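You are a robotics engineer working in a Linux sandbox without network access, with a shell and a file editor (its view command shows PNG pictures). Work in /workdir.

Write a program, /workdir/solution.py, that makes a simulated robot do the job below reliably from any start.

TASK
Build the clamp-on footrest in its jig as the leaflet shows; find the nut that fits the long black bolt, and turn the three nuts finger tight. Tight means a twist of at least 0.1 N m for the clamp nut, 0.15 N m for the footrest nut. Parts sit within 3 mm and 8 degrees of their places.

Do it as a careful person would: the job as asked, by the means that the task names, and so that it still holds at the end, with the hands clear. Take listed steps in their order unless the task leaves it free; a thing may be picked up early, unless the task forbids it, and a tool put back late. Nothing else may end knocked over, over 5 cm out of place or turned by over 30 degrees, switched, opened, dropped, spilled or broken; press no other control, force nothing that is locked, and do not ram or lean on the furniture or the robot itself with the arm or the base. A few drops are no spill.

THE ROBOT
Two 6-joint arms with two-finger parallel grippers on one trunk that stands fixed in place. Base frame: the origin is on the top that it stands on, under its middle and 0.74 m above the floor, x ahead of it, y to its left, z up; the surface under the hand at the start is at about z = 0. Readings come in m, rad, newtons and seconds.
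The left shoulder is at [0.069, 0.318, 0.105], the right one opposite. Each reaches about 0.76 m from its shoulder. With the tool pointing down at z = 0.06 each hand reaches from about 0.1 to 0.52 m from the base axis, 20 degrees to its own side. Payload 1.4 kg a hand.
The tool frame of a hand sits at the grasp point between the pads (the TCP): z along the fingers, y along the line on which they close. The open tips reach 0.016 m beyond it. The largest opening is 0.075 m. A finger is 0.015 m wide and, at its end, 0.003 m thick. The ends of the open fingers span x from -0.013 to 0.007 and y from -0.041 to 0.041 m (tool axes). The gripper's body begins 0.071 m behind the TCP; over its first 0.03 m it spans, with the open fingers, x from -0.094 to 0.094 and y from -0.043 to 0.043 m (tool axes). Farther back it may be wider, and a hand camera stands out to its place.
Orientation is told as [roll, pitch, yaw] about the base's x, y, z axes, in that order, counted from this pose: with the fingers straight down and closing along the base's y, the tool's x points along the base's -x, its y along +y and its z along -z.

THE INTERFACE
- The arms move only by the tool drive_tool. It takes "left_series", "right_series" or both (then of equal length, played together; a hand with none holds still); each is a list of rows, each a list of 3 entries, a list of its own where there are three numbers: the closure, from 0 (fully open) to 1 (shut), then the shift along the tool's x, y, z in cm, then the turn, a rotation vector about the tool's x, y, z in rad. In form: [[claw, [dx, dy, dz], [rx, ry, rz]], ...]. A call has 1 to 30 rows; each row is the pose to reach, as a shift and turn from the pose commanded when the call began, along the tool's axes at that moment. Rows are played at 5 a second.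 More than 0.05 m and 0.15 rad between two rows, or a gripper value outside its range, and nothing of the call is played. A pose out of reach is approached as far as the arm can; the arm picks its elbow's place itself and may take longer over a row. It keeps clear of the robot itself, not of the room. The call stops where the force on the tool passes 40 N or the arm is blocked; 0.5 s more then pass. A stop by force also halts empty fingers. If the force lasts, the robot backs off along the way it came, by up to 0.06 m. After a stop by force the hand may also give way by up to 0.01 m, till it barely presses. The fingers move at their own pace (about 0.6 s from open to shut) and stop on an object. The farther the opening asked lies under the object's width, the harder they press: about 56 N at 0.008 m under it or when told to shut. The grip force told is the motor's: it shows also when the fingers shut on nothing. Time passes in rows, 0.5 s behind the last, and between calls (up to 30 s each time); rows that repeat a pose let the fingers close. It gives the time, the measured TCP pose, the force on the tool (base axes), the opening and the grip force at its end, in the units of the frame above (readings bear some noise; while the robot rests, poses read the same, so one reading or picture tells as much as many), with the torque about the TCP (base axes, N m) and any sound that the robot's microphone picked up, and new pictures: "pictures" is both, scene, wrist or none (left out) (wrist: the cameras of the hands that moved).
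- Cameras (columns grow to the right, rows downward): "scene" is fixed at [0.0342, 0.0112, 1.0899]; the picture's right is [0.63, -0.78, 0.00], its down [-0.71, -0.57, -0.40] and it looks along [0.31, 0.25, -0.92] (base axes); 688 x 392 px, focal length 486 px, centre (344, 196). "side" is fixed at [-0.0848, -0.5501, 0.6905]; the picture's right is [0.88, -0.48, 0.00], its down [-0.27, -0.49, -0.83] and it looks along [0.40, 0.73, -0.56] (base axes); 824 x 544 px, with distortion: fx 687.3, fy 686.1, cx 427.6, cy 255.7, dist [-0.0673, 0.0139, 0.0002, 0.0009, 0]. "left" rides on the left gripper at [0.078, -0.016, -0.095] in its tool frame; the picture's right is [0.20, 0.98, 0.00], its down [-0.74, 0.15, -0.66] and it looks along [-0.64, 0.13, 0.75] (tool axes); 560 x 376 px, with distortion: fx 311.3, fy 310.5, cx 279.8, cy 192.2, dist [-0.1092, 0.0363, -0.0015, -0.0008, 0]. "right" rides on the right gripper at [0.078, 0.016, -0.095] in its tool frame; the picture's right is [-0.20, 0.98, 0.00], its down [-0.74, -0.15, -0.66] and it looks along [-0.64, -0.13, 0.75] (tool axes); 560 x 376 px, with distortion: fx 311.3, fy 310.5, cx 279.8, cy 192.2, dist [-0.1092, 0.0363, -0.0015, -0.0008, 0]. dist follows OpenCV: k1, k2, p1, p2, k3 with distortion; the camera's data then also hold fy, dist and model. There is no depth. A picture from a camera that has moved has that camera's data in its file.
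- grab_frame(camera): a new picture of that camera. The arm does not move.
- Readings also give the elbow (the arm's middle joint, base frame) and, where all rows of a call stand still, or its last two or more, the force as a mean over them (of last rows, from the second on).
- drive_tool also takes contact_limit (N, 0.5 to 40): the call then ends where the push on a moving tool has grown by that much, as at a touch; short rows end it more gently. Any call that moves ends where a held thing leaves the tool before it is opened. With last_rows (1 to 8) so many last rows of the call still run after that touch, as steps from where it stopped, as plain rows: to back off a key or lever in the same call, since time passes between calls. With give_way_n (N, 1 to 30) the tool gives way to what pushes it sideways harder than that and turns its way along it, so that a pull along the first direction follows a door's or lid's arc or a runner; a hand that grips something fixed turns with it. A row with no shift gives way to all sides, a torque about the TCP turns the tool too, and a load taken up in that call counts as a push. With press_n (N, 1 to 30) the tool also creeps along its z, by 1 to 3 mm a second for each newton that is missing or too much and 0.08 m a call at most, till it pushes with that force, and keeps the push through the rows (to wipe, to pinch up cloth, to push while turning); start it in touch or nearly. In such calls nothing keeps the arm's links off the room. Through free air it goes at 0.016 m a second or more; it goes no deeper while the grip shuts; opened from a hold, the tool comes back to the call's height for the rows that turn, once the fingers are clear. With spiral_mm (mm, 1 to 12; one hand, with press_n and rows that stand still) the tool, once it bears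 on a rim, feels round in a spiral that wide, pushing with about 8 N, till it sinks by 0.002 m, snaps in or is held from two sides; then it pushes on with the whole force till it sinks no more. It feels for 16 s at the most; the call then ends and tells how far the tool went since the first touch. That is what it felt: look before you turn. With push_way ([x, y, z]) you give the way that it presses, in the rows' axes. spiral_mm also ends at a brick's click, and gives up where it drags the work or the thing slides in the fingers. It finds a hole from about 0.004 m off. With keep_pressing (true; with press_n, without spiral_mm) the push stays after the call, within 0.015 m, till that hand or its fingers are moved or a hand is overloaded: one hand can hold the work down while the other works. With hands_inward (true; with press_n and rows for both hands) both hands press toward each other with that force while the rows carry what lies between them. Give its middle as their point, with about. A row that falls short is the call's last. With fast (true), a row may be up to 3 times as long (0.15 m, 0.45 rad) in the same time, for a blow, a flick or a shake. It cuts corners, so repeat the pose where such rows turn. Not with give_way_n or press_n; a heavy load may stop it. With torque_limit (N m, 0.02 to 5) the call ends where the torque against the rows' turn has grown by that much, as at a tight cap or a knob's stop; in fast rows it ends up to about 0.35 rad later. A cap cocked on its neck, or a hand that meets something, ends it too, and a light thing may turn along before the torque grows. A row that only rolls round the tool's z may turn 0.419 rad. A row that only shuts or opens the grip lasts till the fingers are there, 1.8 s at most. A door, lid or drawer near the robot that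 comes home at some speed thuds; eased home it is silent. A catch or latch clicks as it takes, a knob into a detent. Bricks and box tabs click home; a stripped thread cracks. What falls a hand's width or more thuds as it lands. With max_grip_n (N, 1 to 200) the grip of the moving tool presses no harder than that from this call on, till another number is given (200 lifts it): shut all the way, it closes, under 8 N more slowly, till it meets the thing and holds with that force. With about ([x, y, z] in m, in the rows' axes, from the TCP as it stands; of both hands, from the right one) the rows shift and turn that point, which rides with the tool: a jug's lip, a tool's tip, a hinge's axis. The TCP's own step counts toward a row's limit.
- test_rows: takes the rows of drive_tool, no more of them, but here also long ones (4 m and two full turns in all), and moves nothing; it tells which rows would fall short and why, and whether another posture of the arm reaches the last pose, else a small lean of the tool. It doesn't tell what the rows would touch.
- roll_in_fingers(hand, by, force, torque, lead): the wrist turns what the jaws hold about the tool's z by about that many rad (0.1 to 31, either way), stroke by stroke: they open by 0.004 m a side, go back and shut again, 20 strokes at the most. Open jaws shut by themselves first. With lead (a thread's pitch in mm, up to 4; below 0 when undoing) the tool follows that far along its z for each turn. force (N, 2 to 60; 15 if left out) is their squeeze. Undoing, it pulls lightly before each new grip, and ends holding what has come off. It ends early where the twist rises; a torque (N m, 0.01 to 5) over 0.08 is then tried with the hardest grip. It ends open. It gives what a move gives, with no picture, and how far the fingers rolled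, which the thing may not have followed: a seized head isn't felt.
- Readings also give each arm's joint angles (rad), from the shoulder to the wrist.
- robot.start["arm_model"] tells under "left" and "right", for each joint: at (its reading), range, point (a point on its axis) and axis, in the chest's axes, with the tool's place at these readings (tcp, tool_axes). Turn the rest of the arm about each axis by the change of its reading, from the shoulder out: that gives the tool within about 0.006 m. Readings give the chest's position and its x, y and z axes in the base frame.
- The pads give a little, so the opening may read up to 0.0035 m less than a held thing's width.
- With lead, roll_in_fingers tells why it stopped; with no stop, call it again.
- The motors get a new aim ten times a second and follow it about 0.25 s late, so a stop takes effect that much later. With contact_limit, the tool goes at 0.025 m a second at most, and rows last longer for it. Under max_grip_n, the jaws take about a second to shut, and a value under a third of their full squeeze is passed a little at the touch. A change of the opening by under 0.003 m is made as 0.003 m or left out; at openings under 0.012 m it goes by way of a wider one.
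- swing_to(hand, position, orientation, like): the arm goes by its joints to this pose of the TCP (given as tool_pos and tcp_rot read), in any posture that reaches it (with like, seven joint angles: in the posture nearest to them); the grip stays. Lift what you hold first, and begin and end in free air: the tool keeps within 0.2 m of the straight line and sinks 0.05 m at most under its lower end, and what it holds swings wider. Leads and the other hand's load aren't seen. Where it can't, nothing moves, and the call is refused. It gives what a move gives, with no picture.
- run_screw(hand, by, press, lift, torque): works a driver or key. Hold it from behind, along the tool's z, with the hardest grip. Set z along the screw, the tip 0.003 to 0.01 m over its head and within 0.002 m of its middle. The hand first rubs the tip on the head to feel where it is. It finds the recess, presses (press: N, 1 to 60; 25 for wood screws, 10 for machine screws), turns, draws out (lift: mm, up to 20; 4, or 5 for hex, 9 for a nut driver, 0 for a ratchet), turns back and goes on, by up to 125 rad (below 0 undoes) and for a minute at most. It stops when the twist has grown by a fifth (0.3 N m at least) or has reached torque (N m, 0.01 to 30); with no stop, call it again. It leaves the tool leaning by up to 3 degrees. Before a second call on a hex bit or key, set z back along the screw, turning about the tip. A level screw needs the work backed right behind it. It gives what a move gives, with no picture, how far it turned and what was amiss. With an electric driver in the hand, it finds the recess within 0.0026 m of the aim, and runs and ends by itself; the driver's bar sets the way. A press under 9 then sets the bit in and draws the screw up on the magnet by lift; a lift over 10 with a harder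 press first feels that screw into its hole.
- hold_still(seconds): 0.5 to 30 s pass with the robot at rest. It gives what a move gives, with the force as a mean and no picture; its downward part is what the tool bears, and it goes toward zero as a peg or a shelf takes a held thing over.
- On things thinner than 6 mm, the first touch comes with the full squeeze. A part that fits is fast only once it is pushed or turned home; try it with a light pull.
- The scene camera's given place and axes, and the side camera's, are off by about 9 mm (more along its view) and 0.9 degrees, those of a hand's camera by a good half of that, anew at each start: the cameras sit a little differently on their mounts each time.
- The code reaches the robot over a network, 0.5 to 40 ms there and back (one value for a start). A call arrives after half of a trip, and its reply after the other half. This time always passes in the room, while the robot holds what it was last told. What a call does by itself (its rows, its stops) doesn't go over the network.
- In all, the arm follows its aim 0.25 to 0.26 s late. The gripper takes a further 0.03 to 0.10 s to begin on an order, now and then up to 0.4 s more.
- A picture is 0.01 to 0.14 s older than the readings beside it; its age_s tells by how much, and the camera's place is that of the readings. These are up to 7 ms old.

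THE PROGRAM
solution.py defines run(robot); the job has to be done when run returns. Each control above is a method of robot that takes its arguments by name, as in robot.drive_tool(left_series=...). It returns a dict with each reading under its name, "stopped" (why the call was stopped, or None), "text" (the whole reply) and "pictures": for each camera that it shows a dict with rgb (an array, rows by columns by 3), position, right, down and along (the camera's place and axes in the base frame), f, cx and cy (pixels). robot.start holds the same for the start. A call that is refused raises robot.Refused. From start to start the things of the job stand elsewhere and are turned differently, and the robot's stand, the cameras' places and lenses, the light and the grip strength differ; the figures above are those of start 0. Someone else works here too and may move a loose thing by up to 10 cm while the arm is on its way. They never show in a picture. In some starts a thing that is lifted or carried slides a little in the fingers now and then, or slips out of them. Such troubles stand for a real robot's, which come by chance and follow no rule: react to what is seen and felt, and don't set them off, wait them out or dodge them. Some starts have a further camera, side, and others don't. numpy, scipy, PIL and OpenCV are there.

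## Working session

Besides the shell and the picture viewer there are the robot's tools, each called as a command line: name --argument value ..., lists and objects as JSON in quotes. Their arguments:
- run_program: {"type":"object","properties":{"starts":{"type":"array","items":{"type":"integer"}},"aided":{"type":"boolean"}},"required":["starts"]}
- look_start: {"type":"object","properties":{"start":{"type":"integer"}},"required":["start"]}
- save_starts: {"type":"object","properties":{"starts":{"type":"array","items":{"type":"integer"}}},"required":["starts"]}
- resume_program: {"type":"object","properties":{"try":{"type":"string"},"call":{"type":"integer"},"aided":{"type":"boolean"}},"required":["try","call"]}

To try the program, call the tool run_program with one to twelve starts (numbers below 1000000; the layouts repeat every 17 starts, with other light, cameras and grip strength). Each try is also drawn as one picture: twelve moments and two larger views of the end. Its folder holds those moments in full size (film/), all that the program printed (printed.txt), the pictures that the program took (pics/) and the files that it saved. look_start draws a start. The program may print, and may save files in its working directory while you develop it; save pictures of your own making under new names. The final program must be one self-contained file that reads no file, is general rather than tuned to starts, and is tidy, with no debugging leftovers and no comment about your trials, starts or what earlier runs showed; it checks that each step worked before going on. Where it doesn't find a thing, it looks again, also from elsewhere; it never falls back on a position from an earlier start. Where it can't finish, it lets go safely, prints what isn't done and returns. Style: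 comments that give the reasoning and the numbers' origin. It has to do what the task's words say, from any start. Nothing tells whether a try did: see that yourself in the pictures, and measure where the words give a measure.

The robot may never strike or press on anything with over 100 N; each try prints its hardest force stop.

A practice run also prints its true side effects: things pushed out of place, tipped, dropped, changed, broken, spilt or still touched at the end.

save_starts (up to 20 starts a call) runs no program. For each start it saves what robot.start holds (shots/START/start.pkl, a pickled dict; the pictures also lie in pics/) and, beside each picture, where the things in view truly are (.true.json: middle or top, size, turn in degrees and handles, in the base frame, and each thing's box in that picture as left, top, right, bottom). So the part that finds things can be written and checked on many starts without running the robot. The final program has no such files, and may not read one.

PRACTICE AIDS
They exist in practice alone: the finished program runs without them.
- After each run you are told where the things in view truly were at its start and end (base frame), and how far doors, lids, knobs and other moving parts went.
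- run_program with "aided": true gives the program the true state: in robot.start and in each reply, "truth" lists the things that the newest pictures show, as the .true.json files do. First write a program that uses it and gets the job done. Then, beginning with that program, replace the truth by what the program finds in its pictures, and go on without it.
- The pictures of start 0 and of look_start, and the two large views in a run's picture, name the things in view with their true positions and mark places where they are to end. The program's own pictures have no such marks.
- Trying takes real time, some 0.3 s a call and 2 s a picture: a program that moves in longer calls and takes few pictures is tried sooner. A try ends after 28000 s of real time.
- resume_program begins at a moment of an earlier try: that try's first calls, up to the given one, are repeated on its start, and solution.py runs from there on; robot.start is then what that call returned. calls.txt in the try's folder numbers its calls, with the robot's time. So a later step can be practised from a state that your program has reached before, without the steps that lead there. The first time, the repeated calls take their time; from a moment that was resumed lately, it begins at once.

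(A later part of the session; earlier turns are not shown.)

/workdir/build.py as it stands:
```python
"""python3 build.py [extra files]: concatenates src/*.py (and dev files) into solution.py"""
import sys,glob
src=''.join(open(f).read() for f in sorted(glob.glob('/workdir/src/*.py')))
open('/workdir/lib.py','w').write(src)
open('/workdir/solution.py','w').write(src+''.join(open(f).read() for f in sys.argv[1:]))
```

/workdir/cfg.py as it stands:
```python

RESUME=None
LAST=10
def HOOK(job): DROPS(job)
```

```bash
cd /workdir; awk '/DROP/{f=1} f' runs/035_start144/notes.txt | cut -c1-170 | head -70
```

```text
DROP U-bolt 1.0 [349.5,160.8,69.4] jig [0.3,29.6]
Trouble: test drop
TROUBLE dropped at [347.0,160.8,129.3]
 seated U-bolt 0.11 [-3.2,-1.9,18.4] tilt 0.01
 seated U-bolt 0.06 [-3.0,-0.4,15.1] tilt 0.00
seek U-bolt 0.14 6 [('[370.0,154.4,35.7]', 0.93, 'P'), ('[495.6,143.3,4.0]', 0.31, ''), ('[224.7,89.5,4.0]', 0.29, '')]
inspect U-bolt 5 [0.8] U-bolt [344.7,169.8,45.7] 1.89 P F
bring left U-bolt 0.18 lean 0.10 slant 0 width 43.5
 over 0.92 [0.0,0.0,0.0]
 at [0.3,-0.1,4.4] 21.1 [2.8, -1.0, 11.9]
 held 0.62 0.48 2.0 -0.5
put down U-bolt [185.4,37.4,26.0] 1.89
 held 0.46 0.33 2.0 -0.5
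inspect U-bolt 3 [0.21] U-bolt [154.5,46.6,4.0] 1.57  
seek U-bolt 0.14 6 [('[159.5,24.5,4.0]', 0.62, ''), ('[159.8,24.0,3.3]', 0.52, 'P'), ('[168.4,46.6,33.5]', 0.46, '')]
inspect U-bolt 3 [0.71] U-bolt [184.4,41.0,4.0] 1.57  
bring left U-bolt 1.40 lean 0.50 slant 0 width 46.0
 over 0.7 [2.5,2.0,0.0]
 at [-0.0,0.8,2.8] 0.6 [-0.6, -0.2, 5.4]
 held 0.60 0.48 0.5 -0.5
put down U-bolt [120.6,62.5,0.0] 0.0
Trouble: no free way
 held 0.70 0.59 0.5 -0.5
put down U-bolt [120.6,62.5,0.0] 0.0
Trouble: no free way
 held 0.63 0.48 1.0 -0.5
put down U-bolt [120.6,62.5,0.0] 0.0
 held 0.52 0.45 2.0 -7.5
inspect U-bolt 3 [0.19] U-bolt [116.4,68.7,3.0] 0.0  
seek U-bolt 0.14 6 [('[95.1,84.0,4.0]', 1.08, ''), ('[94.7,84.4,2.9]', 0.87, 'P'), ('[71.9,53.7,4.0]', 0.37, '')]
inspect U-bolt 3 [0.64] U-bolt [118.5,65.1,4.0] 1.57  
bring left U-bolt 0.26 lean 0.60 slant 0 width 46.0
 over 0.63 [3.5,-5.0,0.0]
 at [-0.2,0.9,3.0] 0.6 [-1.4, 2.2, 6.5]
 held 0.59 0.54 1.0 -0.5
put down U-bolt [220.6,402.5,0.0] 0.0
 held 0.55 0.40 4.0 -1.5
Trouble: the left arm stopped: stopped in row 14 (left hand): the force on the tool passed its limit at 45 N (the readings are from after the stop); the commanded pose is
 held 0.64 0.50 3.0 -1.0
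put down U-bolt [220.6,402.5,0.0] 0.0
 held 0.56 0.47 4.0 -0.5
Trouble: the left arm stopped: stopped in row 14 (left hand): the force on the tool passed its limit at 47 N (the readings are from after the stop); the commanded pose is
 held 0.61 0.50 4.0 -0.5
put down U-bolt [220.6,402.5,0.0] 0.0
 held 0.58 0.44 4.0 -1.0
Trouble: the left arm stopped: stopped in row 13 (left hand): the force on the tool passed its limit at 47 N (the readings are from after the stop); the commanded pose is
 held 0.62 0.50 4.0 -0.5
put down U-bolt [220.6,402.5,0.0] 0.0
 held 0.58 0.45 4.0 -1.0
Trouble: the left arm stopped: stopped in row 13 (left hand): the force on the tool passed its limit at 50 N (the readings are from after the stop); the commanded pose is
 held 0.61 0.50 3.5 -0.5
put down U-bolt [220.6,402.5,0.0] 0.0
 held 0.57 0.44 4.0 -1.0
Trouble: the left arm stopped: stopped in row 1 (left hand): the force on the tool passed its limit at 63 N (the readings are from after the stop); the commanded pose is 
FAILED U-bolt given up after 8 tries
TROUBLE dropped at [215.6,387.2,70.6]
```

```bash
cd /workdir; sed -n '/^class Hand/,$p' src/e_hand.py | sed -n 1,215p
```

```text
class Hand:
    """One arm with its gripper and camera.

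    Joint angles are always the readings' ones; poses are true ones, after calibration.
    """

    def __init__(self, robot, side):
        self.robot, self.side, self.arm = robot, side, Arm(robot.start, side)
        self.other = None           # the other Hand
        self.calibration = np.zeros(17)
        self.calibrated = False
        self.table = None           # the table's tones in its camera
        self.sample = None          # one of its views, with the fingers open
        self.floor = 0.125          # it travels above this height, which clears the long bolt while that is loose
        self.error = np.eye(4)      # at the jig: what a pose has to be multiplied by, for the tool to get there
        self.held = None            # the Thing in the fingers, with its pose in the tool frame
        self.held_width = 0
        self.opening = OPEN         # as commanded
        self.play = np.zeros(6)     # at which end of its play each joint is
        self.q = np.array(robot.start[side + "_joint angles"])[JOINTS]
        self.aim, self.aim_known = self.q, False        # the commanded joint angles
        # A joint trails its command by sag + friction * (way it last moved). Both are tracked, from
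        # 0.005 to 0.015 rad of friction at first, and are added to every command.
        self.way = np.zeros(6)
        self.lag = np.c_[np.zeros(6), [0.005, 0.015, 0.015, 0.013, 0.008, 0.007]]
        self.lag_doubt = np.tile(np.diag([0.01, 0.005]) ** 2, (6, 1, 1))
        self.read(robot.start)

    def call(self, control, **arguments):
        """Use a control. Its reply is read for both arms, since the idle one creeps by millimetres."""
        try:
            reply = getattr(self.robot, control)(**arguments)
        except self.robot.Refused as refusal:
            raise Stopped(f"the {self.side} arm refuses: {refusal}") from None
        self.read(reply)
        self.other.read(reply)
        return reply

    def read(self, reply):
        """Take the joint angles from a reply, refined by the tool's position, which is told more finely."""
        q = np.array(reply[self.side + "_joint angles"])[JOINTS]
        J = self.arm.jacobian(q)[:3]
        miss = np.array(reply[self.side + "_tool_pos"]) - self.arm.forward(q)[:3, 3]
        q += J.T @ np.linalg.solve(J @ J.T + 0.03 * np.eye(3), miss)
        self.play = np.clip(self.play + (q - self.q) / 0.005, -1, 1)
        self.q, self.width, self.reply = q, reply[self.side + "_width"], reply

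    def tool_at(self, q, play=0, calibration=None):
        c = self.calibration if calibration is None else calibration
        return self.stand(c) @ self.arm.forward(q + c[OFFSET] + bend(q, play))

    def stand(self, c):
        """The shift and tilt of the whole arm. The readings lean back by 0.013 rad against its sag."""
        read, true = self.arm.forward([MIDDLE, MIDDLE + c[OFFSET] + bend(MIDDLE, 0)])[:, :3, 3]
        return pose(read + c[SHIFT], np.r_[c[TILT] - (0, 0.013), 0]) @ pose(-true)

    def mount(self, calibration=None):
        c = (self.calibration if calibration is None else calibration)[MOUNT]
        return pose(c[:3]) @ moved(MOUNTS[self.side], np.r_[0, 0, 0, c[3:]])

    @property
    def tool(self):
        return self.tool_at(self.q, self.play)

    @property
    def column(self):
        """Points up the waist."""
        return apply(self.stand(self.calibration), np.c_[np.tile(self.arm.base, (3, 1)), (0.02, 0.06, 0.1)])

    def solve(self, T):
        q = self.arm.inverse(inv(self.stand(self.calibration)) @ T) - self.calibration[OFFSET]
        return q - bend(q, self.play)

    def balls(self, q, opening):
        """Balls that cover the gripper, and balls that cover the arm, at a stack of joint angles."""
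        finger = FINGER_BALLS + (0, opening / 2, 0, 0)
        gripper = np.vstack([finger, finger * (1, -1, 1, 1), BODY_BALLS])
        gripper[-3:, 1] = MOUNTS[self.side][1, 3] * np.array([1, 0.7, 0.3])
        links = self.stand(self.calibration) @ self.arm.links(q + self.calibration[OFFSET] + bend(q, 0))
        points = self.arm.points
        arm = [apply(links[:, i], np.linspace(points[i], points[i + 1], n)) for i, n in ((1, 8), (2, 8), (3, 3))]
        return apply(links[:, 5] @ self.arm.tool, gripper[:, :3]), gripper[:, 3], np.concatenate(arm, 1), 0.042

    def bulk(self, q):
        """The middles and radii of a few balls that cover the whole arm and its load, at a stack of joint angles."""
        _, _, arm, thick = self.balls(q, OPEN)
        balls = BULK
        if self.held:
            load = apply(self.held.T, self.held.shape.corners[::len(self.held.shape.corners) // 8 + 1])
            balls = np.vstack([BULK, np.c_[load, np.full(len(load), 0.015)]])
        middles = np.concatenate([apply(self.tool_at(q), balls[:, :3]), arm], 1)
        # The robot keeps the other gripper farther from the forearm than from the upper arm and the wrist.
        return middles, np.r_[balls[:, 3], thick + np.repeat((0.012, 0.025, 0.012), (8, 8, 3))]

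    def screens(self, tool):
        """The gripper's shapes and their poses."""
        return [(FINGER, tool @ np.diag([1, s, 1, 1]) @ pose((0, self.width / 2, 0))) for s in (-1, 1)] + [(BODY, tool)]

    def own_gap(self, q):
        """How far a stack of postures is from those that the robot refuses as meeting its body."""
        balls = np.vstack([GUARDED[:-1], GUARDED[:-1] * (1, -1, 1, 1),
                           GUARDED[-1:] * (1, np.sign(MOUNTS[self.side][1, 3]), 1, 1)])
        links, base = self.arm.links(q), np.r_[self.arm.base, 0]
        at = apply(links[..., 5, :, :] @ self.arm.tool, balls[:, :3])
        shoulder, elbow = self.arm.points[1:3]
        off = apply(inv(links[..., 1, :, :]), at) - shoulder
        along = np.clip(off[..., 2:], 0, (elbow - shoulder)[2])
        gaps = [norm(off - along * (0, 0, 1), axis=-1) - 0.04, norm(off, axis=-1) - 0.0465,
                norm(np.maximum(abs(at - base) - (0.018, 0.084, 0.051), 0), axis=-1) - 0.0205]
        return (np.min(gaps, 0) - balls[:, 3]).min(-1)

    def allowed(self, path):
        """Whether the robot would go down and up this way, given from the bottom, with the command leading it."""
        if self.own_gap(path).min() > 0.018:
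            return True
        if not self.aim_known:
            self.find_aim()
        wide = np.r_[path[-1, 0], MIDDLE[1:5], path[-1, 5]]
        lead = self.lag[:, 1] * np.sign(path[0] - path[1])
        path = np.vstack([np.linspace(self.aim, wide, 8)[1:], np.linspace(wide, path[-1], 8)[1:],
                          path[::-1] + self.lag[:, 0] + lead, path + self.lag[:, 0] - lead])
        steps = inv(self.arm.forward(self.aim)) @ self.arm.forward(self.arm.within(path, 0.01))
        try:
            return "short" not in self.robot.test_rows(**self.rows(steps, self.opening))["text"]
        except self.robot.Refused:
            return False

    def look(self):
        view = View(self.robot.grab_frame(camera=self.side)["pictures"][self.side])
        view.hand, view.q, view.play, view.width = self, self.q, self.play, self.width
        return self.place_camera(view)

    def place_camera(self, view):
        """Give a view of this hand its camera's pose, and blind it to the gripper."""
        view.T = self.tool_at(view.q, view.play) @ self.mount()
        blind = np.zeros_like(view.blind)
        blind[RAIL_ROW:] = True
        for s in (-1, 1):
            blind |= view.silhouette(FINGER, inv(self.mount()) @ np.diag([1, s, 1, 1]) @ pose((0, view.width / 2, 0)))
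        # Till the camera's place on its mount is known, the fingers may be 6 mm from where they are thought.
        view.blind = ndimage.binary_dilation(blind, iterations=3 if self.calibrated else 16)
        return view

    def look_close(self):
        """A view in which the fingers hide only what lies behind them."""
        view = self.look()
        view.blind = np.arange(len(view.blind))[:, None] + 0 * view.blind > RAIL_ROW
        view.screens = self.screens(inv(self.mount()))[:2]
        view.load = self.held and self.held.shape
        return view

    def find_aim(self):
        """Make the command known, which it is not at the start or after a stop: swing to where the tool is.

        Close to its own body the robot refuses that; then the command is guessed, till the next move.
        """
        q = self.arm.within(self.q, 0.02)
        T = self.arm.forward(q)
        try:
            self.call("swing_to", hand=self.side, position=T[:3, 3].tolist(), like=np.insert(q, 2, 0).tolist(),
                      orientation=Rotation.from_matrix((T @ DOWN)[:3, :3]).as_euler("xyz").tolist())
            self.aim, self.way, self.aim_known = q, np.zeros(6), True
        except Stopped:
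            self.aim = self.q + self.lag[:, 0] + self.lag[:, 1] * self.way

    def rows(self, steps, opening):
        return {self.side + "_series": [[float(1 - opening / OPEN), (100 * T[:3, 3]).tolist(), turn_of(T).tolist()]
                                        for T in steps]}

    def play_rows(self, steps, opening, **options):
        """One call; raises Stopped if the robot ends it early or falls short."""
        reply = self.call("drive_tool", **self.rows(steps, opening), **options)
        self.opening = opening
        short = [why for key, why in reply.items() if "out of reach" in key]
        if short or reply["stopped"]:
            self.aim_known = False
            raise (FellShort if short else Stopped)(f"the {self.side} arm stopped: {(short or [reply['stopped']])[0]}")

    def grip(self, opening, squeeze=200):
        """Move the fingers alone."""
        self.play_rows([np.eye(4)] * 2, min(opening, OPEN), max_grip_n=squeeze)

    def follow(self, path, opening=None, hold=2, free=True, **options):
        """Move through joint angles, one a row, and rest for some rows. free: nothing is touched."""
        if not self.aim_known:
            self.find_aim()
        path = np.atleast_2d(path)
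        if self.arm.room(path).min() < -0.2:
            raise Trouble(f"a move is out of the {self.side} arm's reach")
        before, aims = self.q, [self.aim]
        for last, q in zip(np.vstack([before, path]), path):
            self.way = np.clip(self.way + (q - last) / 0.0015, -1, 1)
            aim = self.arm.within(q + self.lag[:, 0] + self.lag[:, 1] * self.way, 0.005)
            step = inv(self.arm.forward(aims[-1])) @ self.arm.forward(aim)
            n = int(max(norm(step[:3, 3]) / 0.047, norm(turn_of(step)) / 0.14)) + 1   # a row's limits
            aims += list(np.linspace(aims[-1], aim, n + 1)[1:])
        aims = np.array(aims[1:] + aims[-1:] * hold)
        for first in range(0, len(aims), 30):
            chunk = aims[first:first + 30]
            self.play_rows(inv(self.arm.forward(self.aim)) @ self.arm.forward(chunk),
                           self.opening if opening is None else min(opening, OPEN), **options)
            self.aim = chunk[-1]
        if free:
            # In free air, friction shows as 6 N upward at the most.
            if self.reply[self.side + "_force"][2] > 10:
                raise Trouble(f"the {self.side} hand has come down on something")
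            if self.aim_known:
                self.learn_lag(norm(self.q - before))

    def learn_lag(self, distance):
        """One Kalman step for each joint that is pushing against its friction."""
        self.lag_doubt += np.diag([0.0012 ** 2 + 0.008 ** 2 * distance, 0.0007 ** 2])
        for j in np.flatnonzero(abs(self.way) == 1):
            h, P = np.array([1, self.way[j]]), self.lag_doubt[j]
            gain = P @ h / (h @ P @ h + 0.002 ** 2)
```

```bash
cd /workdir; ls; wc -l src/*; ls runs | tail -20; cat mk.sh; cat final.py
```

```text
__pycache__
build.py
cfg.py
dev.py
devrun.py
e.py
e1.py
e2.py
e3.py
e4.py
ed.py
edge.py
exp1.py
exp2.py
exp3.py
exp4.py
exp5.py
exp6.py
final.py
fingfit.py
jigfit.py
k1.py
k2.py
k3.py
k4.py
k5.py
kin.py
kinfit.py
lib.py
mk.sh
mont.py
o1
off.py
offl.py
old
p1.py
p2.py
p3.py
p4.py
p5.py
partfit.py
pics
rp.py
runs
ry.py
selfit.py
selfm.pkl
selfx.npy
shapefit.py
shapes.py
shots
solution.py
src
start0
t.py
t10.py
t11.py
t12.py
t13.py
t14.py
t15.py
t16.py
t17.py
t18.py
t19.py
t2.py
t20.py
t21.py
t22.py
t23.py
t24.py
t25.py
t26.py
t27.py
t28.py
t29.py
t3.py
t30.py
t31.py
t32.py
t33.py
t34.py
t35.py
t36.py
t37.py
t38.py
t39.py
t4.py
t40.py
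t41.py
t42.py
t43.py
t44.py
t45.py
t46.py
t47.py
t48.py
t49.py
t5.py
t50.py
t51.py
t52.py
t6.py
t7.py
t8.py
t9.py
tr.py
truthtab.py
v
vis.py
    94 src/a_geom.py
   207 src/b_shapes.py
    78 src/c_arm.py
   212 src/d_view.py
   313 src/e_hand.py
   284 src/f_plan.py
   163 src/g_calib.py
   365 src/h_find.py
   181 src/i_grip.py
   382 src/j_work.py
   518 src/k_job.py
  2797 total
031_start150
032_start137
032_start140
032_start142
032_start143
032_start144
032_start147
032_start150
033_start137
033_start140
033_start142
033_start143
033_start144
033_start147
033_start150
034_start144
035_start137
035_start140
035_start144
035_start150
#!/bin/bash
# mk.sh [resume checkpoint or -] [last step] [hook]
cd /workdir; r=None; [ -n "$1" ] && [ "$1" != - ] && r="'$1'"
printf "\nRESUME=$r\nLAST=${2:-10}\ndef HOOK(job): ${3:-pass}\n" > cfg.py; python3 build.py devrun.py cfg.py; python3 -c "import ast;ast.parse(open('solution.py').read())"
"""writes the self-contained solution.py: src without the notes"""
import ast,glob,re,sys
text=''.join(open(f).read() for f in sorted(glob.glob('src/*.py')))
lines=text.split('\n'); drop=set()
for n in ast.walk(ast.parse(text)):
    if isinstance(n,ast.Expr) and isinstance(n.value,ast.Call):
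        f=n.value.func
        if (isinstance(f,ast.Name) and f.id=='note') or (isinstance(f,ast.Attribute) and f.attr=='note'):
            drop|=set(range(n.lineno-1,n.end_lineno))
drop|={i for i,l in enumerate(lines) if l.rstrip().endswith('# DEV')}
out='\n'.join(l for i,l in enumerate(lines) if i not in drop)
tree=ast.parse(out)
assert not re.search(r'\b(note|mm)\(',out),re.findall(r'.*\b(?:note|mm)\(.*',out)
for fn in ast.walk(tree):
    if isinstance(fn,ast.FunctionDef):
        st={n.id for n in ast.walk(fn) if isinstance(n,ast.Name) and isinstance(n.ctx,ast.Store)}|{a.arg for a in fn.args.args}|{h.name for h in ast.walk(fn) if isinstance(h,ast.ExceptHandler) and h.name}
        ld={n.id for n in ast.walk(fn) if isinstance(n,ast.Name) and isinstance(n.ctx,ast.Load)}
        u=st-ld-{'_','self'}
        if u: print('unused in',fn.name,u)
names=[n.name for n in ast.walk(tree) if isinstance(n,(ast.FunctionDef,ast.ClassDef))]+[t.id for n in tree.body if isinstance(n,ast.Assign) for x in n.targets for t in ast.walk(x) if isinstance(t,ast.Name)]
for n in names:
    if len(re.findall(r'\b'+n+r'\b',out))<2 and not n.startswith('__'): print('never used:',n)
for i,l in enumerate(out.split('\n')):
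    if len(l)>130: print('long',i+1,len(l))
open(sys.argv[1] if len(sys.argv)>1 else 'solution.py','w').write(out); print(out.count('\n'),'lines')
```

```bash
cd /workdir; cat src/j_work.py
```

```text
# ---------------------------------------------------------------------------------- handling parts

# Things of much the same size and colour are told apart by comparing how well each would fit.
RIVALS = {kind: group for group in (("washer", *SILVER_NUTS), ("clamp nut", "puck")) for kind in group}
PARKED = np.array([-0.8, -0.3, 1.75, 1.2, PI / 2, 0])       # folded up, and turned to its own side


class Workshop:
    """The two hands, what they know of the table, and how they find, take and put down parts."""

    def __init__(self, robot):
        self.robot = robot
        self.hands = [Hand(robot, side) for side in ("left", "right")]
        self.hand, self.helper = self.hands     # one builds; the other watches, and hands over what is out of reach
        self.hand.other, self.helper.other = self.helper, self.hand
        self.bench = Bench(self.hands)
        self.jig = None
        self.seated = []        # the parts in the jig
        self.spurned = []       # poses of the tool at which a grasp has failed
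        self.failed = []        # and the kinds and places of the things that were to be grasped
        self.last_seen = {}     # for each kind, where to begin looking if it is gone
        self.dropped = {}       # and where one has fallen
        self.ghosts = []        # things that were thought to be there, but did not show from near
        self.home = None        # the pose from which the held part was taken, if it may go back there
        self.lying = None       # and how it rested there
        self.chart = None       # the table as it was at first

    def park(self, hand):
        self.bench.travel(hand, PARKED, opening=OPEN)

    def jig_places(self):
        """Where the jig may be: as the scene camera shows it, then with the arm out of its way, then as the hand does."""
        for _ in range(2):
            yield from jig_guesses([View(self.robot.grab_frame(camera="scene")["pictures"]["scene"])])
            self.park(self.hand)
        sweep = grid(np.arange(-1.5, 1.3, 0.45), [-0.2], [1.45], [1.3], [PI / 2], (-1, 1))
        yield from jig_guesses(views_from(self.bench, self.hand, sweep))

    def find_jig(self):
        """Find the jig and calibrate the building hand on it. Returns the views of it."""
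        for guess in self.jig_places():
            try:
                views = jig_views(self.bench, self.hand, guess, 14)
                self.jig = Thing("jig", calibrate(self.hand, views, guess, False), JIG)
                return views
            except Trouble as trouble:
                print("Looking elsewhere for the jig:", trouble)
        raise Trouble("no jig is to be seen")

    def look_over_table(self):
        """Find the jig, the leaflets and the parts."""
        bench, hand = self.bench, self.hand
        self.park(self.helper)
        views = self.find_jig()
        bench.things, centre = [self.jig], self.jig.T[:3, 3]
        views += survey(bench, hand, hand.arm.base, 0.15, views)
        for blot in Chart(bench, views, hand.arm.base, 0.17).peaks("bolt", resting("bolt"), [0], 1, self.known()):
            blot.rests = laid_out("bolt")
            bench.things += [blot] * int(blot.score > 0.35)
        note("near bolt", [(mm(t.centre), t.score) for t in bench.things[1:]])
        bench.lean = np.inf
        views += survey(bench, hand, centre, 0.42, views)
        chart = Chart(bench, views, centre, 0.45)
        bench.leaflets = find_leaflets(chart, self.jig) or bench.leaflets
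        bench.things += find(chart, [*GRIPS, "clamp nut", "oversize nut", "undersize nut"], self.known())
        chart.views, chart.shares = [], chart.shares[:1].copy()
        self.chart = chart

    def calibrate_helper(self):
        self.park(self.hand)
        calibrate(self.helper, jig_views(self.bench, self.helper, self.jig.T, 10), self.jig.T, True)
        self.park(self.helper)

    def known(self):
        return self.bench.fixed + self.bench.leaflets + self.bench.things

    def loose(self, kind):
        return [thing for thing in self.bench.things if thing.kind == kind and thing not in self.seated]

    def near(self, point, radius=0.1):
        return [thing for thing in self.bench.things if norm((thing.centre - point)[:2]) < radius + thing.shape.radius]

    def close_views(self, hand, point, count):
        return views_from(self.bench, hand, self.bench.postures_to_see(hand, point, count))

    def suspects(self, kind):
        """What may be a loose thing of this kind: the known ones, then what shows round where it was, wider and wider."""
        hand, bench = self.hand, self.bench
        rivals = [thing for other in RIVALS.get(kind, ()) for thing in self.loose(other) if thing.rests and not thing.sure]
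        yield from dict.fromkeys(sorted(self.loose(kind), key=self.failures) + rivals)
        jig, views = self.jig.T[:3, 3], []
        seen, fell = self.last_seen.get(kind, jig), self.dropped.get(kind)
        rounds = [(seen, 0.14), (seen, 0.28)] if fell is None else [(fell, 0.14), (fell, 0.28), (seen, 0.14)]
        for k, (centre, radius) in enumerate(rounds + [(jig, 0.5)]):
            centre = centre * (1, 1, 0)
            found = self.search_fall(kind, centre, views) if fell is not None and k == 0 else []
            views += self.close_views(hand, centre, 0 if found else 2)
            views += survey(bench, hand, centre, radius, views)
            # What has only been seen from afar may have been mistaken, and be what is sought.
            known = [thing for thing in self.known() if thing.sure or thing.rests is None or radius < 0.2]
            found += candidates(Chart(bench, views, centre, radius + 0.04), kind, known, True)
            for thing in found:
                thing.score -= 0.3 * sum(ghost.kind == kind and overlap(ghost, thing) for ghost in self.ghosts)
                thing.score -= 0.15 if thing.perched else 0.25 * self.foreign(thing)     # a free pose fits more easily
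            found = sorted(found, key=lambda thing: -thing.score)[:3]
            note("seek", kind, radius, len(views), [(mm(t.centre), round(float(t.score), 2), "P" * t.perched) for t in found])
            yield from (thing for thing in found if thing.score > 0.35)

    def search_fall(self, kind, place, views):
        """The likeliest thing of this kind that has been caught by something near a place, in a list. Adds to the views."""
        close = self.close_views(self.hand, place + (0, 0, 0.03), 6)
        views += close
        if len(close) < 3:
            return []
        _, cameras = measure(close, [], [], [self.jig, *self.seated], (6, 4, 3, 2))
        for view, T in zip(close, cameras):
            view.T = T
        return sorted(perched(self.bench, close, kind, place, self.near(place, 0.15)), key=lambda thing: -thing.score)[:1]

    def foreign(self, thing):
        """Whether a thing that seems to have fallen over lies where something like it lay from the start."""
        return tilt_of(thing.T) > 1 and not self.chart.lacks(thing)

    def failures(self, thing):
        """How many grasps have failed at a thing."""
        return sum(kind == thing.kind and norm(at - thing.centre) < 0.008 for kind, at in self.failed)

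    def seek(self, kind):
        """A loose thing of this kind, seen from near. After two failed grasps at a doubtful one, a better one is sought."""
        doubtful = None
        for suspect in self.suspects(kind):
            if suspect.kind == kind and suspect in self.bench.things:
                self.last_seen[kind] = suspect.centre
            thing = self.inspect(self.hand, suspect)
            if thing and thing.kind == kind and not (doubtful and thing.score < 0.9 * doubtful.score):
                if self.failures(thing) != 2 or (thing.score > 0.9 * FITS[kind] and "nut" not in kind):
                    return thing
                doubtful = doubtful or thing
        if doubtful not in self.bench.things:
            raise Trouble(f"no {kind} is to be seen")
        return doubtful

    def inspect(self, hand, suspect):
        """Look at a loose thing from near. Returns what is there, with its pose measured, or None."""
        bench = self.bench
        views = self.close_views(hand, suspect.centre, 5 if suspect.perched else 3)
        if not views:
            views = survey(bench, hand, suspect.centre, 0.04, [])
        if suspect in bench.things:
            bench.things.remove(suspect)
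        others = [other for other in self.near(suspect.centre) if other.rests is None or not overlap(other, suspect)]

        def trial(kind):
            if suspect.perched:
                return refine_freely(Thing(kind, suspect.T @ pose(suspect.shape.centre - SHAPES[kind].centre)), views, others)
            rests = laid_out(kind) + fallen(kind) * int(tilt_of(suspect.rest) > 1)
            return refine(kind, suspect.place, suspect.rests if kind == suspect.kind else rests, views, others)

        trials = [trial(kind) for kind in RIVALS.get(suspect.kind, [suspect.kind])]
        thing = max(trials, key=lambda thing: thing.score)
        note("inspect", suspect.kind, len(views), np.round([t.score for t in trials], 2), thing.kind, mm(thing.T[:3, 3]), tilt_of(thing.T).round(2), "P" * thing.perched, "F" * int(self.foreign(thing)))
        least = 0.8 if thing.perched or self.foreign(thing) else 2 / 3 if tilt_of(thing.T) < 1 else 0.55
        if thing.score < least * FITS[thing.kind]:
            self.ghosts.append(suspect)
            return None
        anchors = [self.jig, *self.seated] * thing.perched
        (thing.T,), _ = measure(views, [thing], [freedom(thing)], anchors, pivots=[pose(thing.centre)])
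        for other in anchors[1:]:       # it may be between the U-bolt's legs or on them, or on the long bolt
            if other.shape.distance(apply(inv(other.T) @ thing.T, thing.shape.points), 0.01).min() < 3 * MM:
                top = BOLT_TOP if other.kind == "bolt" and threaded(thing, other) else LEG_TOP
                thing.lift = max(thing.lift, (top + 8) * MM - apply(thing.T, thing.shape.corners)[:, 2].min())
        if LOOKS[thing.kind][1] == PI / 3 and abs(thing.T[2, 2]) > 0.99:      # a hexagon's turn shows only faintly
            thing.T = max(thing.T @ about("z", np.arange(-PI / 6, PI / 6, PI / 48)),
                          key=lambda T: agreement(Thing(thing.kind, T), views, others))
        thing.sure = True
        bench.things = [thing] + [other for other in bench.things
                                  if other.rests is None or not overlap(other, thing, 3 * MM if other.sure else 1 * MM)]
        if thing.kind in BLOCKS and not self.loose(BLOCKS[thing.kind]):
            bench.things += filter(None, [find_block(thing, yaw_of(self.jig.T) + PI / 2, views, others)])
            note(" block", [(round(b.score, 2), mm((inv(self.jig.T) @ b.T)[:2, 3])) for b in self.loose(BLOCKS[thing.kind])])
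        return thing

    @staticmethod
    def holds(thing):
        """The ways to take hold of a thing, the better first: the poses that it may be taken to have, and grips."""
        if tilt_of(thing.T) < 1:
            yield thing.T @ twins(thing.kind), grips(thing.kind)
        if thing.perched or not 0.2 < tilt_of(thing.T) < 1:     # between level fingers, a flat thing that leans would flip up
            yield thing.T[None], rough_grips(thing)

    def take(self, hand, thing, poses, plan):
        """Take a thing that may have any of these poses, as planned, and lift it."""
        _, grip, width, (way, *_) = plan
        bench, opening, T, slant = self.bench, width + 2 * GAP, poses[way % len(poses)], SLANTS[way // len(poses)]
        top = apply(T, thing.shape.corners)[:, 2].max() - (T @ grip)[2, 3] + TIP
        over = hand.solve(way_up(np.linspace(0.02, LIFT[-1] if slant.any() else top + 0.018, 8), slant) @ T @ grip)
        good = (hand.arm.room(over) > 0.03) & (bench.clearance(hand, over, opening) > 0.003) & (hand.own_gap(over) > 0.006)
        hand.grip(opening)
        try:
            bench.travel(hand, over[max(np.cumprod(good).sum() - 1, 0)])
            part = self.grasp(hand, thing, T, grip, width)
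        except Trouble:
            self.spurned.append(T @ grip)
            self.failed.append((thing.kind, thing.centre))
            self.let_go(hand, opening)
            raise
        bench.things.remove(thing)
        hand.held, hand.held_width = Thing(thing.kind, inv(hand.tool) @ part), hand.width
        hand.held.T[1, 3] -= hand.held.centre[1]         # closing has drawn it to the middle
        if thing.kind == "rubber":      # its grooves, 9 mm apart, show from so near
            hand.held.shape = rubber_shape(hand.width / MM, range(9, 64, 9))
        self.home = part if tilt_of(part) < 0.01 and thing not in self.seated and not thing.perched else None
        self.lying = lying_of(thing)
        bench.back_off(hand, thing.lift)
        self.look_at_held(hand)

    def grasp(self, hand, thing, T, grip, width):
        """From just over a thing, go down and shut the fingers on it. Returns its pose."""
        # From here the camera shows how the fingers stand to it, whatever the arm's errors are.
        view, part = hand.look_close(), Thing(thing.kind, T)
        others = [other for other in self.near(thing.centre) if other is not thing]
        part.T, score = scan(part, [view], square(5 * MM, 0.5 * MM), others=others)
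        note(" over", round(score, 2), mm((part.T - T)[:3, 3]))
        self.robot.note("over", view=view.T, part=(part.kind, part.T), T=T, tool=hand.tool, mount=hand.mount(), width=hand.width)
        if score > 0.6 * thing.score:
            part.T = locate(part, [view], [1 * MM, 1 * MM, 0, 0, 0, 0.03], (2, 2), others)
        elif self.failures(thing):      # it has been found here again, so it only shows badly from above
            part.T = T
        else:
            raise Trouble(f"the {thing.kind} has moved")
        grasp = part.T @ grip
        tips = min(apply(T, shape.corners)[:, 2].min() for shape, T in hand.screens(grasp)[:2])
        tips -= PLATE * (thing.perched and JIG.distance(apply(inv(self.jig.T), grasp[None, :3, 3] * (1, 1, 0)), 0.01)[0] < 0.01)
        with contextlib.suppress(FellShort):    # next to its own body, the robot may refuse the last millimetres
            hand.glide(up(0.008) @ grasp)
            hand.settle(up(0.008) @ grasp, 1 * MM, tries=2)
            if tips < 1.5 * MM:     # that is less than the arm's error, so the fingers feel for the table
                hand.glide(up(-3 * MM) @ grasp, 1.5 * MM, free=False)
                hand.follow(hand.q, free=False)     # and ease off, or they would stick to it as they close
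            else:
                hand.glide(grasp, 2 * MM)
                hand.settle(grasp, 0.8 * MM, tries=3, free=False)
        note(" at", mm((hand.tool - grasp)[:3, 3]), mm(tips), hand.reply[hand.side + "_force"])
        if hand.tool[2, 3] > grasp[2, 3] - min(tips, 0) + 5.5 * MM or norm((hand.tool - grasp)[:2, 3]) > GAP:
            raise Trouble(f"something is in the fingers' way at the {thing.kind}")
        width = own_width(thing, grip, width)
        self.shut(hand, thing.kind, width)
        least, most = 0.6 * width - 1 * MM, width + 2.5 * MM
        if thing.kind == "footrest nut" and width < 20 * MM:
            # By its flats it reads 1 mm under its width, and the other silver nuts differ from it by 2.5 mm or more.
            least, most = width - 2.3 * MM, width + 1.2 * MM
        if not least < hand.width < most:
            raise Trouble(f"the fingers missed the {thing.kind}: they read {hand.width / MM:.1f} mm")
        return part.T

    @staticmethod
    def shut(hand, kind, width):
        """Shut the fingers on a part. Where they meet a nut's flange, they try again a little higher."""
        hand.grip(0, SQUEEZE.get(kind, 200))
        for _ in range(2):
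            if "nut" in kind and width + 2 * MM < hand.width < width + 8 * MM:
                note("  flange", hand.width)
                hand.grip(width + 2 * GAP)
                hand.glide(up(2 * MM) @ hand.tool, free=False)
                hand.grip(0)

    @staticmethod
    def still_held(hand):
        if hand.width < hand.held_width - 3 * MM:
            raise Trouble(f"the {hand.held.kind} has slipped out")

    def look_at_held(self, hand):
        """See whether the held part has slid down. More than that cannot be told from one picture."""
        self.still_held(hand)
        part, views = Thing(hand.held.kind, hand.tool @ hand.held.T, hand.held.shape), [hand.look_close()]
        near = scan(part, views, square(1 * MM, 0.5 * MM, np.arange(-4, 4.1, 0.5) * MM))
        far = scan(part, views, still_gripped(part, hand.tool, hand.width, square(1 * MM, 0.5 * MM, np.arange(-50, 0, 0.5) * MM)))
        note(" held %.2f %.2f" % (near[1], far[1]), mm((near[0] - part.T)[2, 3]), mm((far[0] - part.T)[2, 3]))
        if far[1] > near[1] + 0.05:
            hand.held.T = inv(hand.tool) @ far[0]

    def let_go(self, hand, opening, height=0.035):
        hand.grip(opening)
        hand.held = None
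        self.bench.back_off(hand, height)

    def put_downs(self, hand, kind, seat, lying, drops=(0, 4, 8, 14)):
        """Stacks of poses in which a part may be put on the bare table, with how it then rests; the handiest first.

        Best is upright, with a turn to the building arm like that in its seat, so that one grip serves for
        both; else it is put as it was lying. Where the fingertips reach below it, it is let go a little higher.
        """
        spots, chosen = self.chart.bare() + (0, 0, 0.005), []
        room = SHAPES[kind].radius + 0.025
        for thing in self.known():
            spots = spots[thing.shape.distance(apply(inv(thing.T), spots), room + 0.01) > room]
        cost = sum((norm(spots[:, :2] - other.arm.base, axis=1) - 0.28) ** 2 for other in (hand, self.hand))
        cost += 0.1 * norm(spots - self.jig.T[:3, 3], axis=1) ** 2
        for _ in range(min(len(spots), 8)):
            chosen.append(spots[cost.argmin()] * (1, 1, 0))
            cost[norm(spots - chosen[-1], axis=1) < 0.05] += 1
        rests = righted(kind, lying)
        if tilt_of(lying) > 0.1:        # a part that leans on its block falls flat when it is put down so
            rests.insert(len(rests) * int(tilt_of(lying) > 1), lying)
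        for rest, drop, spread, spot in itertools.product(rests, drops, (0.45, PI), chosen):
            round_arm = [np.arctan2(*(point[:2] - self.hand.arm.base)[::-1]) for point in (spot, seat[:3, 3])]
            yaws = np.arange(0, 2 * PI, PI / 12)
            yaws = yaws[abs(wrap(yaws, LOOKS[kind][1] or PI / 12)) <= spread] + yaw_of(seat) + round_arm[0] - round_arm[1]
            yield pose(spot + (0, 0, drop * MM)) @ about("z", yaws) @ rest, rest

    def put_aside(self, hand, seat):
        """Put the held part down: back where it was, or else wherever that can be done."""
        kind, shape = hand.held.kind, SHAPES[hand.held.kind]
        home = [] if self.home is None else [(self.home[None], resting(kind))]
        # If it has slid or swung too far in the fingers for anything else, it goes down as it hangs now.
        hanging = resting(kind, pose(turn=turn_of(hand.tool @ hand.held.T)))
        for poses, rest in itertools.chain(home, self.put_downs(hand, kind, seat, self.lying),
                                           self.put_downs(hand, kind, seat, hanging, (0, 8, 16, 24, 32))):
            plan = plan_grip(self.bench, hand, (inv(hand.held.T)[None], np.full(1, hand.width), np.zeros(1)),
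                             [raised(poses, LIFT + 2 * MM)])
            if plan:
                break
        else:
            raise Trouble(f"there is no place to put the {kind} down")
        T = poses[plan[3][0]]
        note("put down", kind, mm(T[:3, 3]), tilt_of(T).round(2))
        self.bench.travel(hand, hand.solve(up(0.025) @ T @ inv(hand.held.T)))
        self.look_at_held(hand)
        hand.glide(up(0.006) @ T @ inv(hand.held.T), free=False)
        hand.glide(up(-0.001) @ T @ inv(hand.held.T), 2 * MM, free=False)
        thing = Thing(kind, pose((hand.tool @ hand.held.T - T)[:3, 3] * (1, 1, 0)) @ T)
        thing.rests = laid_out(kind) + fallen(kind) * ("nut" in kind or bool(tilt_of(T) > 0.1))
        thing.rest = min(thing.rests, key=lambda other: norm((other - rest)[2, :3]))
        self.bench.things.insert(0, thing)
        if tilt_of(T) > 0.1:        # it will topple, and it may end anyhow
            self.dropped[kind] = thing.centre
        self.let_go(hand, hand.width + 2 * GAP, apply(T, shape.corners)[:, 2].max() - hand.tool[2, 3] + 0.035)

    def bring(self, hand, thing, seat):
        """Put a thing that cannot be taken straight to its seat where it can. Returns whether this hand could."""
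        options = []
        for here, choices in self.holds(thing):
            start = lifted(hand, thing, here)
            plan = plan_grip(self.bench, hand, choices, [start], thing, self.spurned)
            if plan:
                options.append((plan[0] + 0.5 * len(options), here, choices, start))
                if plan[0] < 0.8:
                    break
        for _, here, choices, start in sorted(options, key=lambda option: option[0]):
            for poses, _ in self.put_downs(hand, thing.kind, seat, lying_of(thing)):
                plan = plan_grip(self.bench, hand, choices, [start, raised(poses, LIFT)], thing, self.spurned)
                if plan:
                    note("bring", hand.side, thing.kind, "%.2f" % plan[0], "lean %.2f" % tilt_of(start[plan[3][0], 0] @ plan[1] @ DOWN), "slant", plan[3][0] // len(here), "width", mm(plan[2]))
                    self.take(hand, thing, here, plan)
                    self.home = None
                    self.put_aside(hand, seat)
                    return True
        return False

    def fetch(self, kind, ways):
        """Take a part so that it can go along one of these ways, which is returned; regrip it first if need be."""
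        hand, helper = self.hand, self.helper
        for regrips in range(4):
            thing, plan = self.seek(kind), None
            here, choices = next(self.holds(thing))
            if tilt_of(thing.T) < 1 or kind == "U-bolt":    # what has fallen over is stood up first, if it can stand
                plan = plan_grip(self.bench, hand, choices, [lifted(hand, thing, here), ways], thing, self.spurned)
            good = plan and (plan[0] < 2.5 or regrips or kind == "U-bolt")
            if not good and self.bring(hand, thing, ways[0, 0]):
                continue
            if plan:
                note(kind, "plan %.2f pitch %.1f" % (plan[0], -np.arctan2(-plan[1][2, 0], -plan[1][2, 2])), mm(plan[1][:3, 3]), "slant", plan[3][0] // len(here))
                self.take(hand, thing, here, plan)
                return ways[plan[3][1]]
            self.park(hand)
            thing = self.inspect(helper, thing)
            if not thing or not self.bring(helper, thing, ways[0, 0]):
                break
            self.park(helper)
        raise Trouble(f"the {kind} is out of reach")
```

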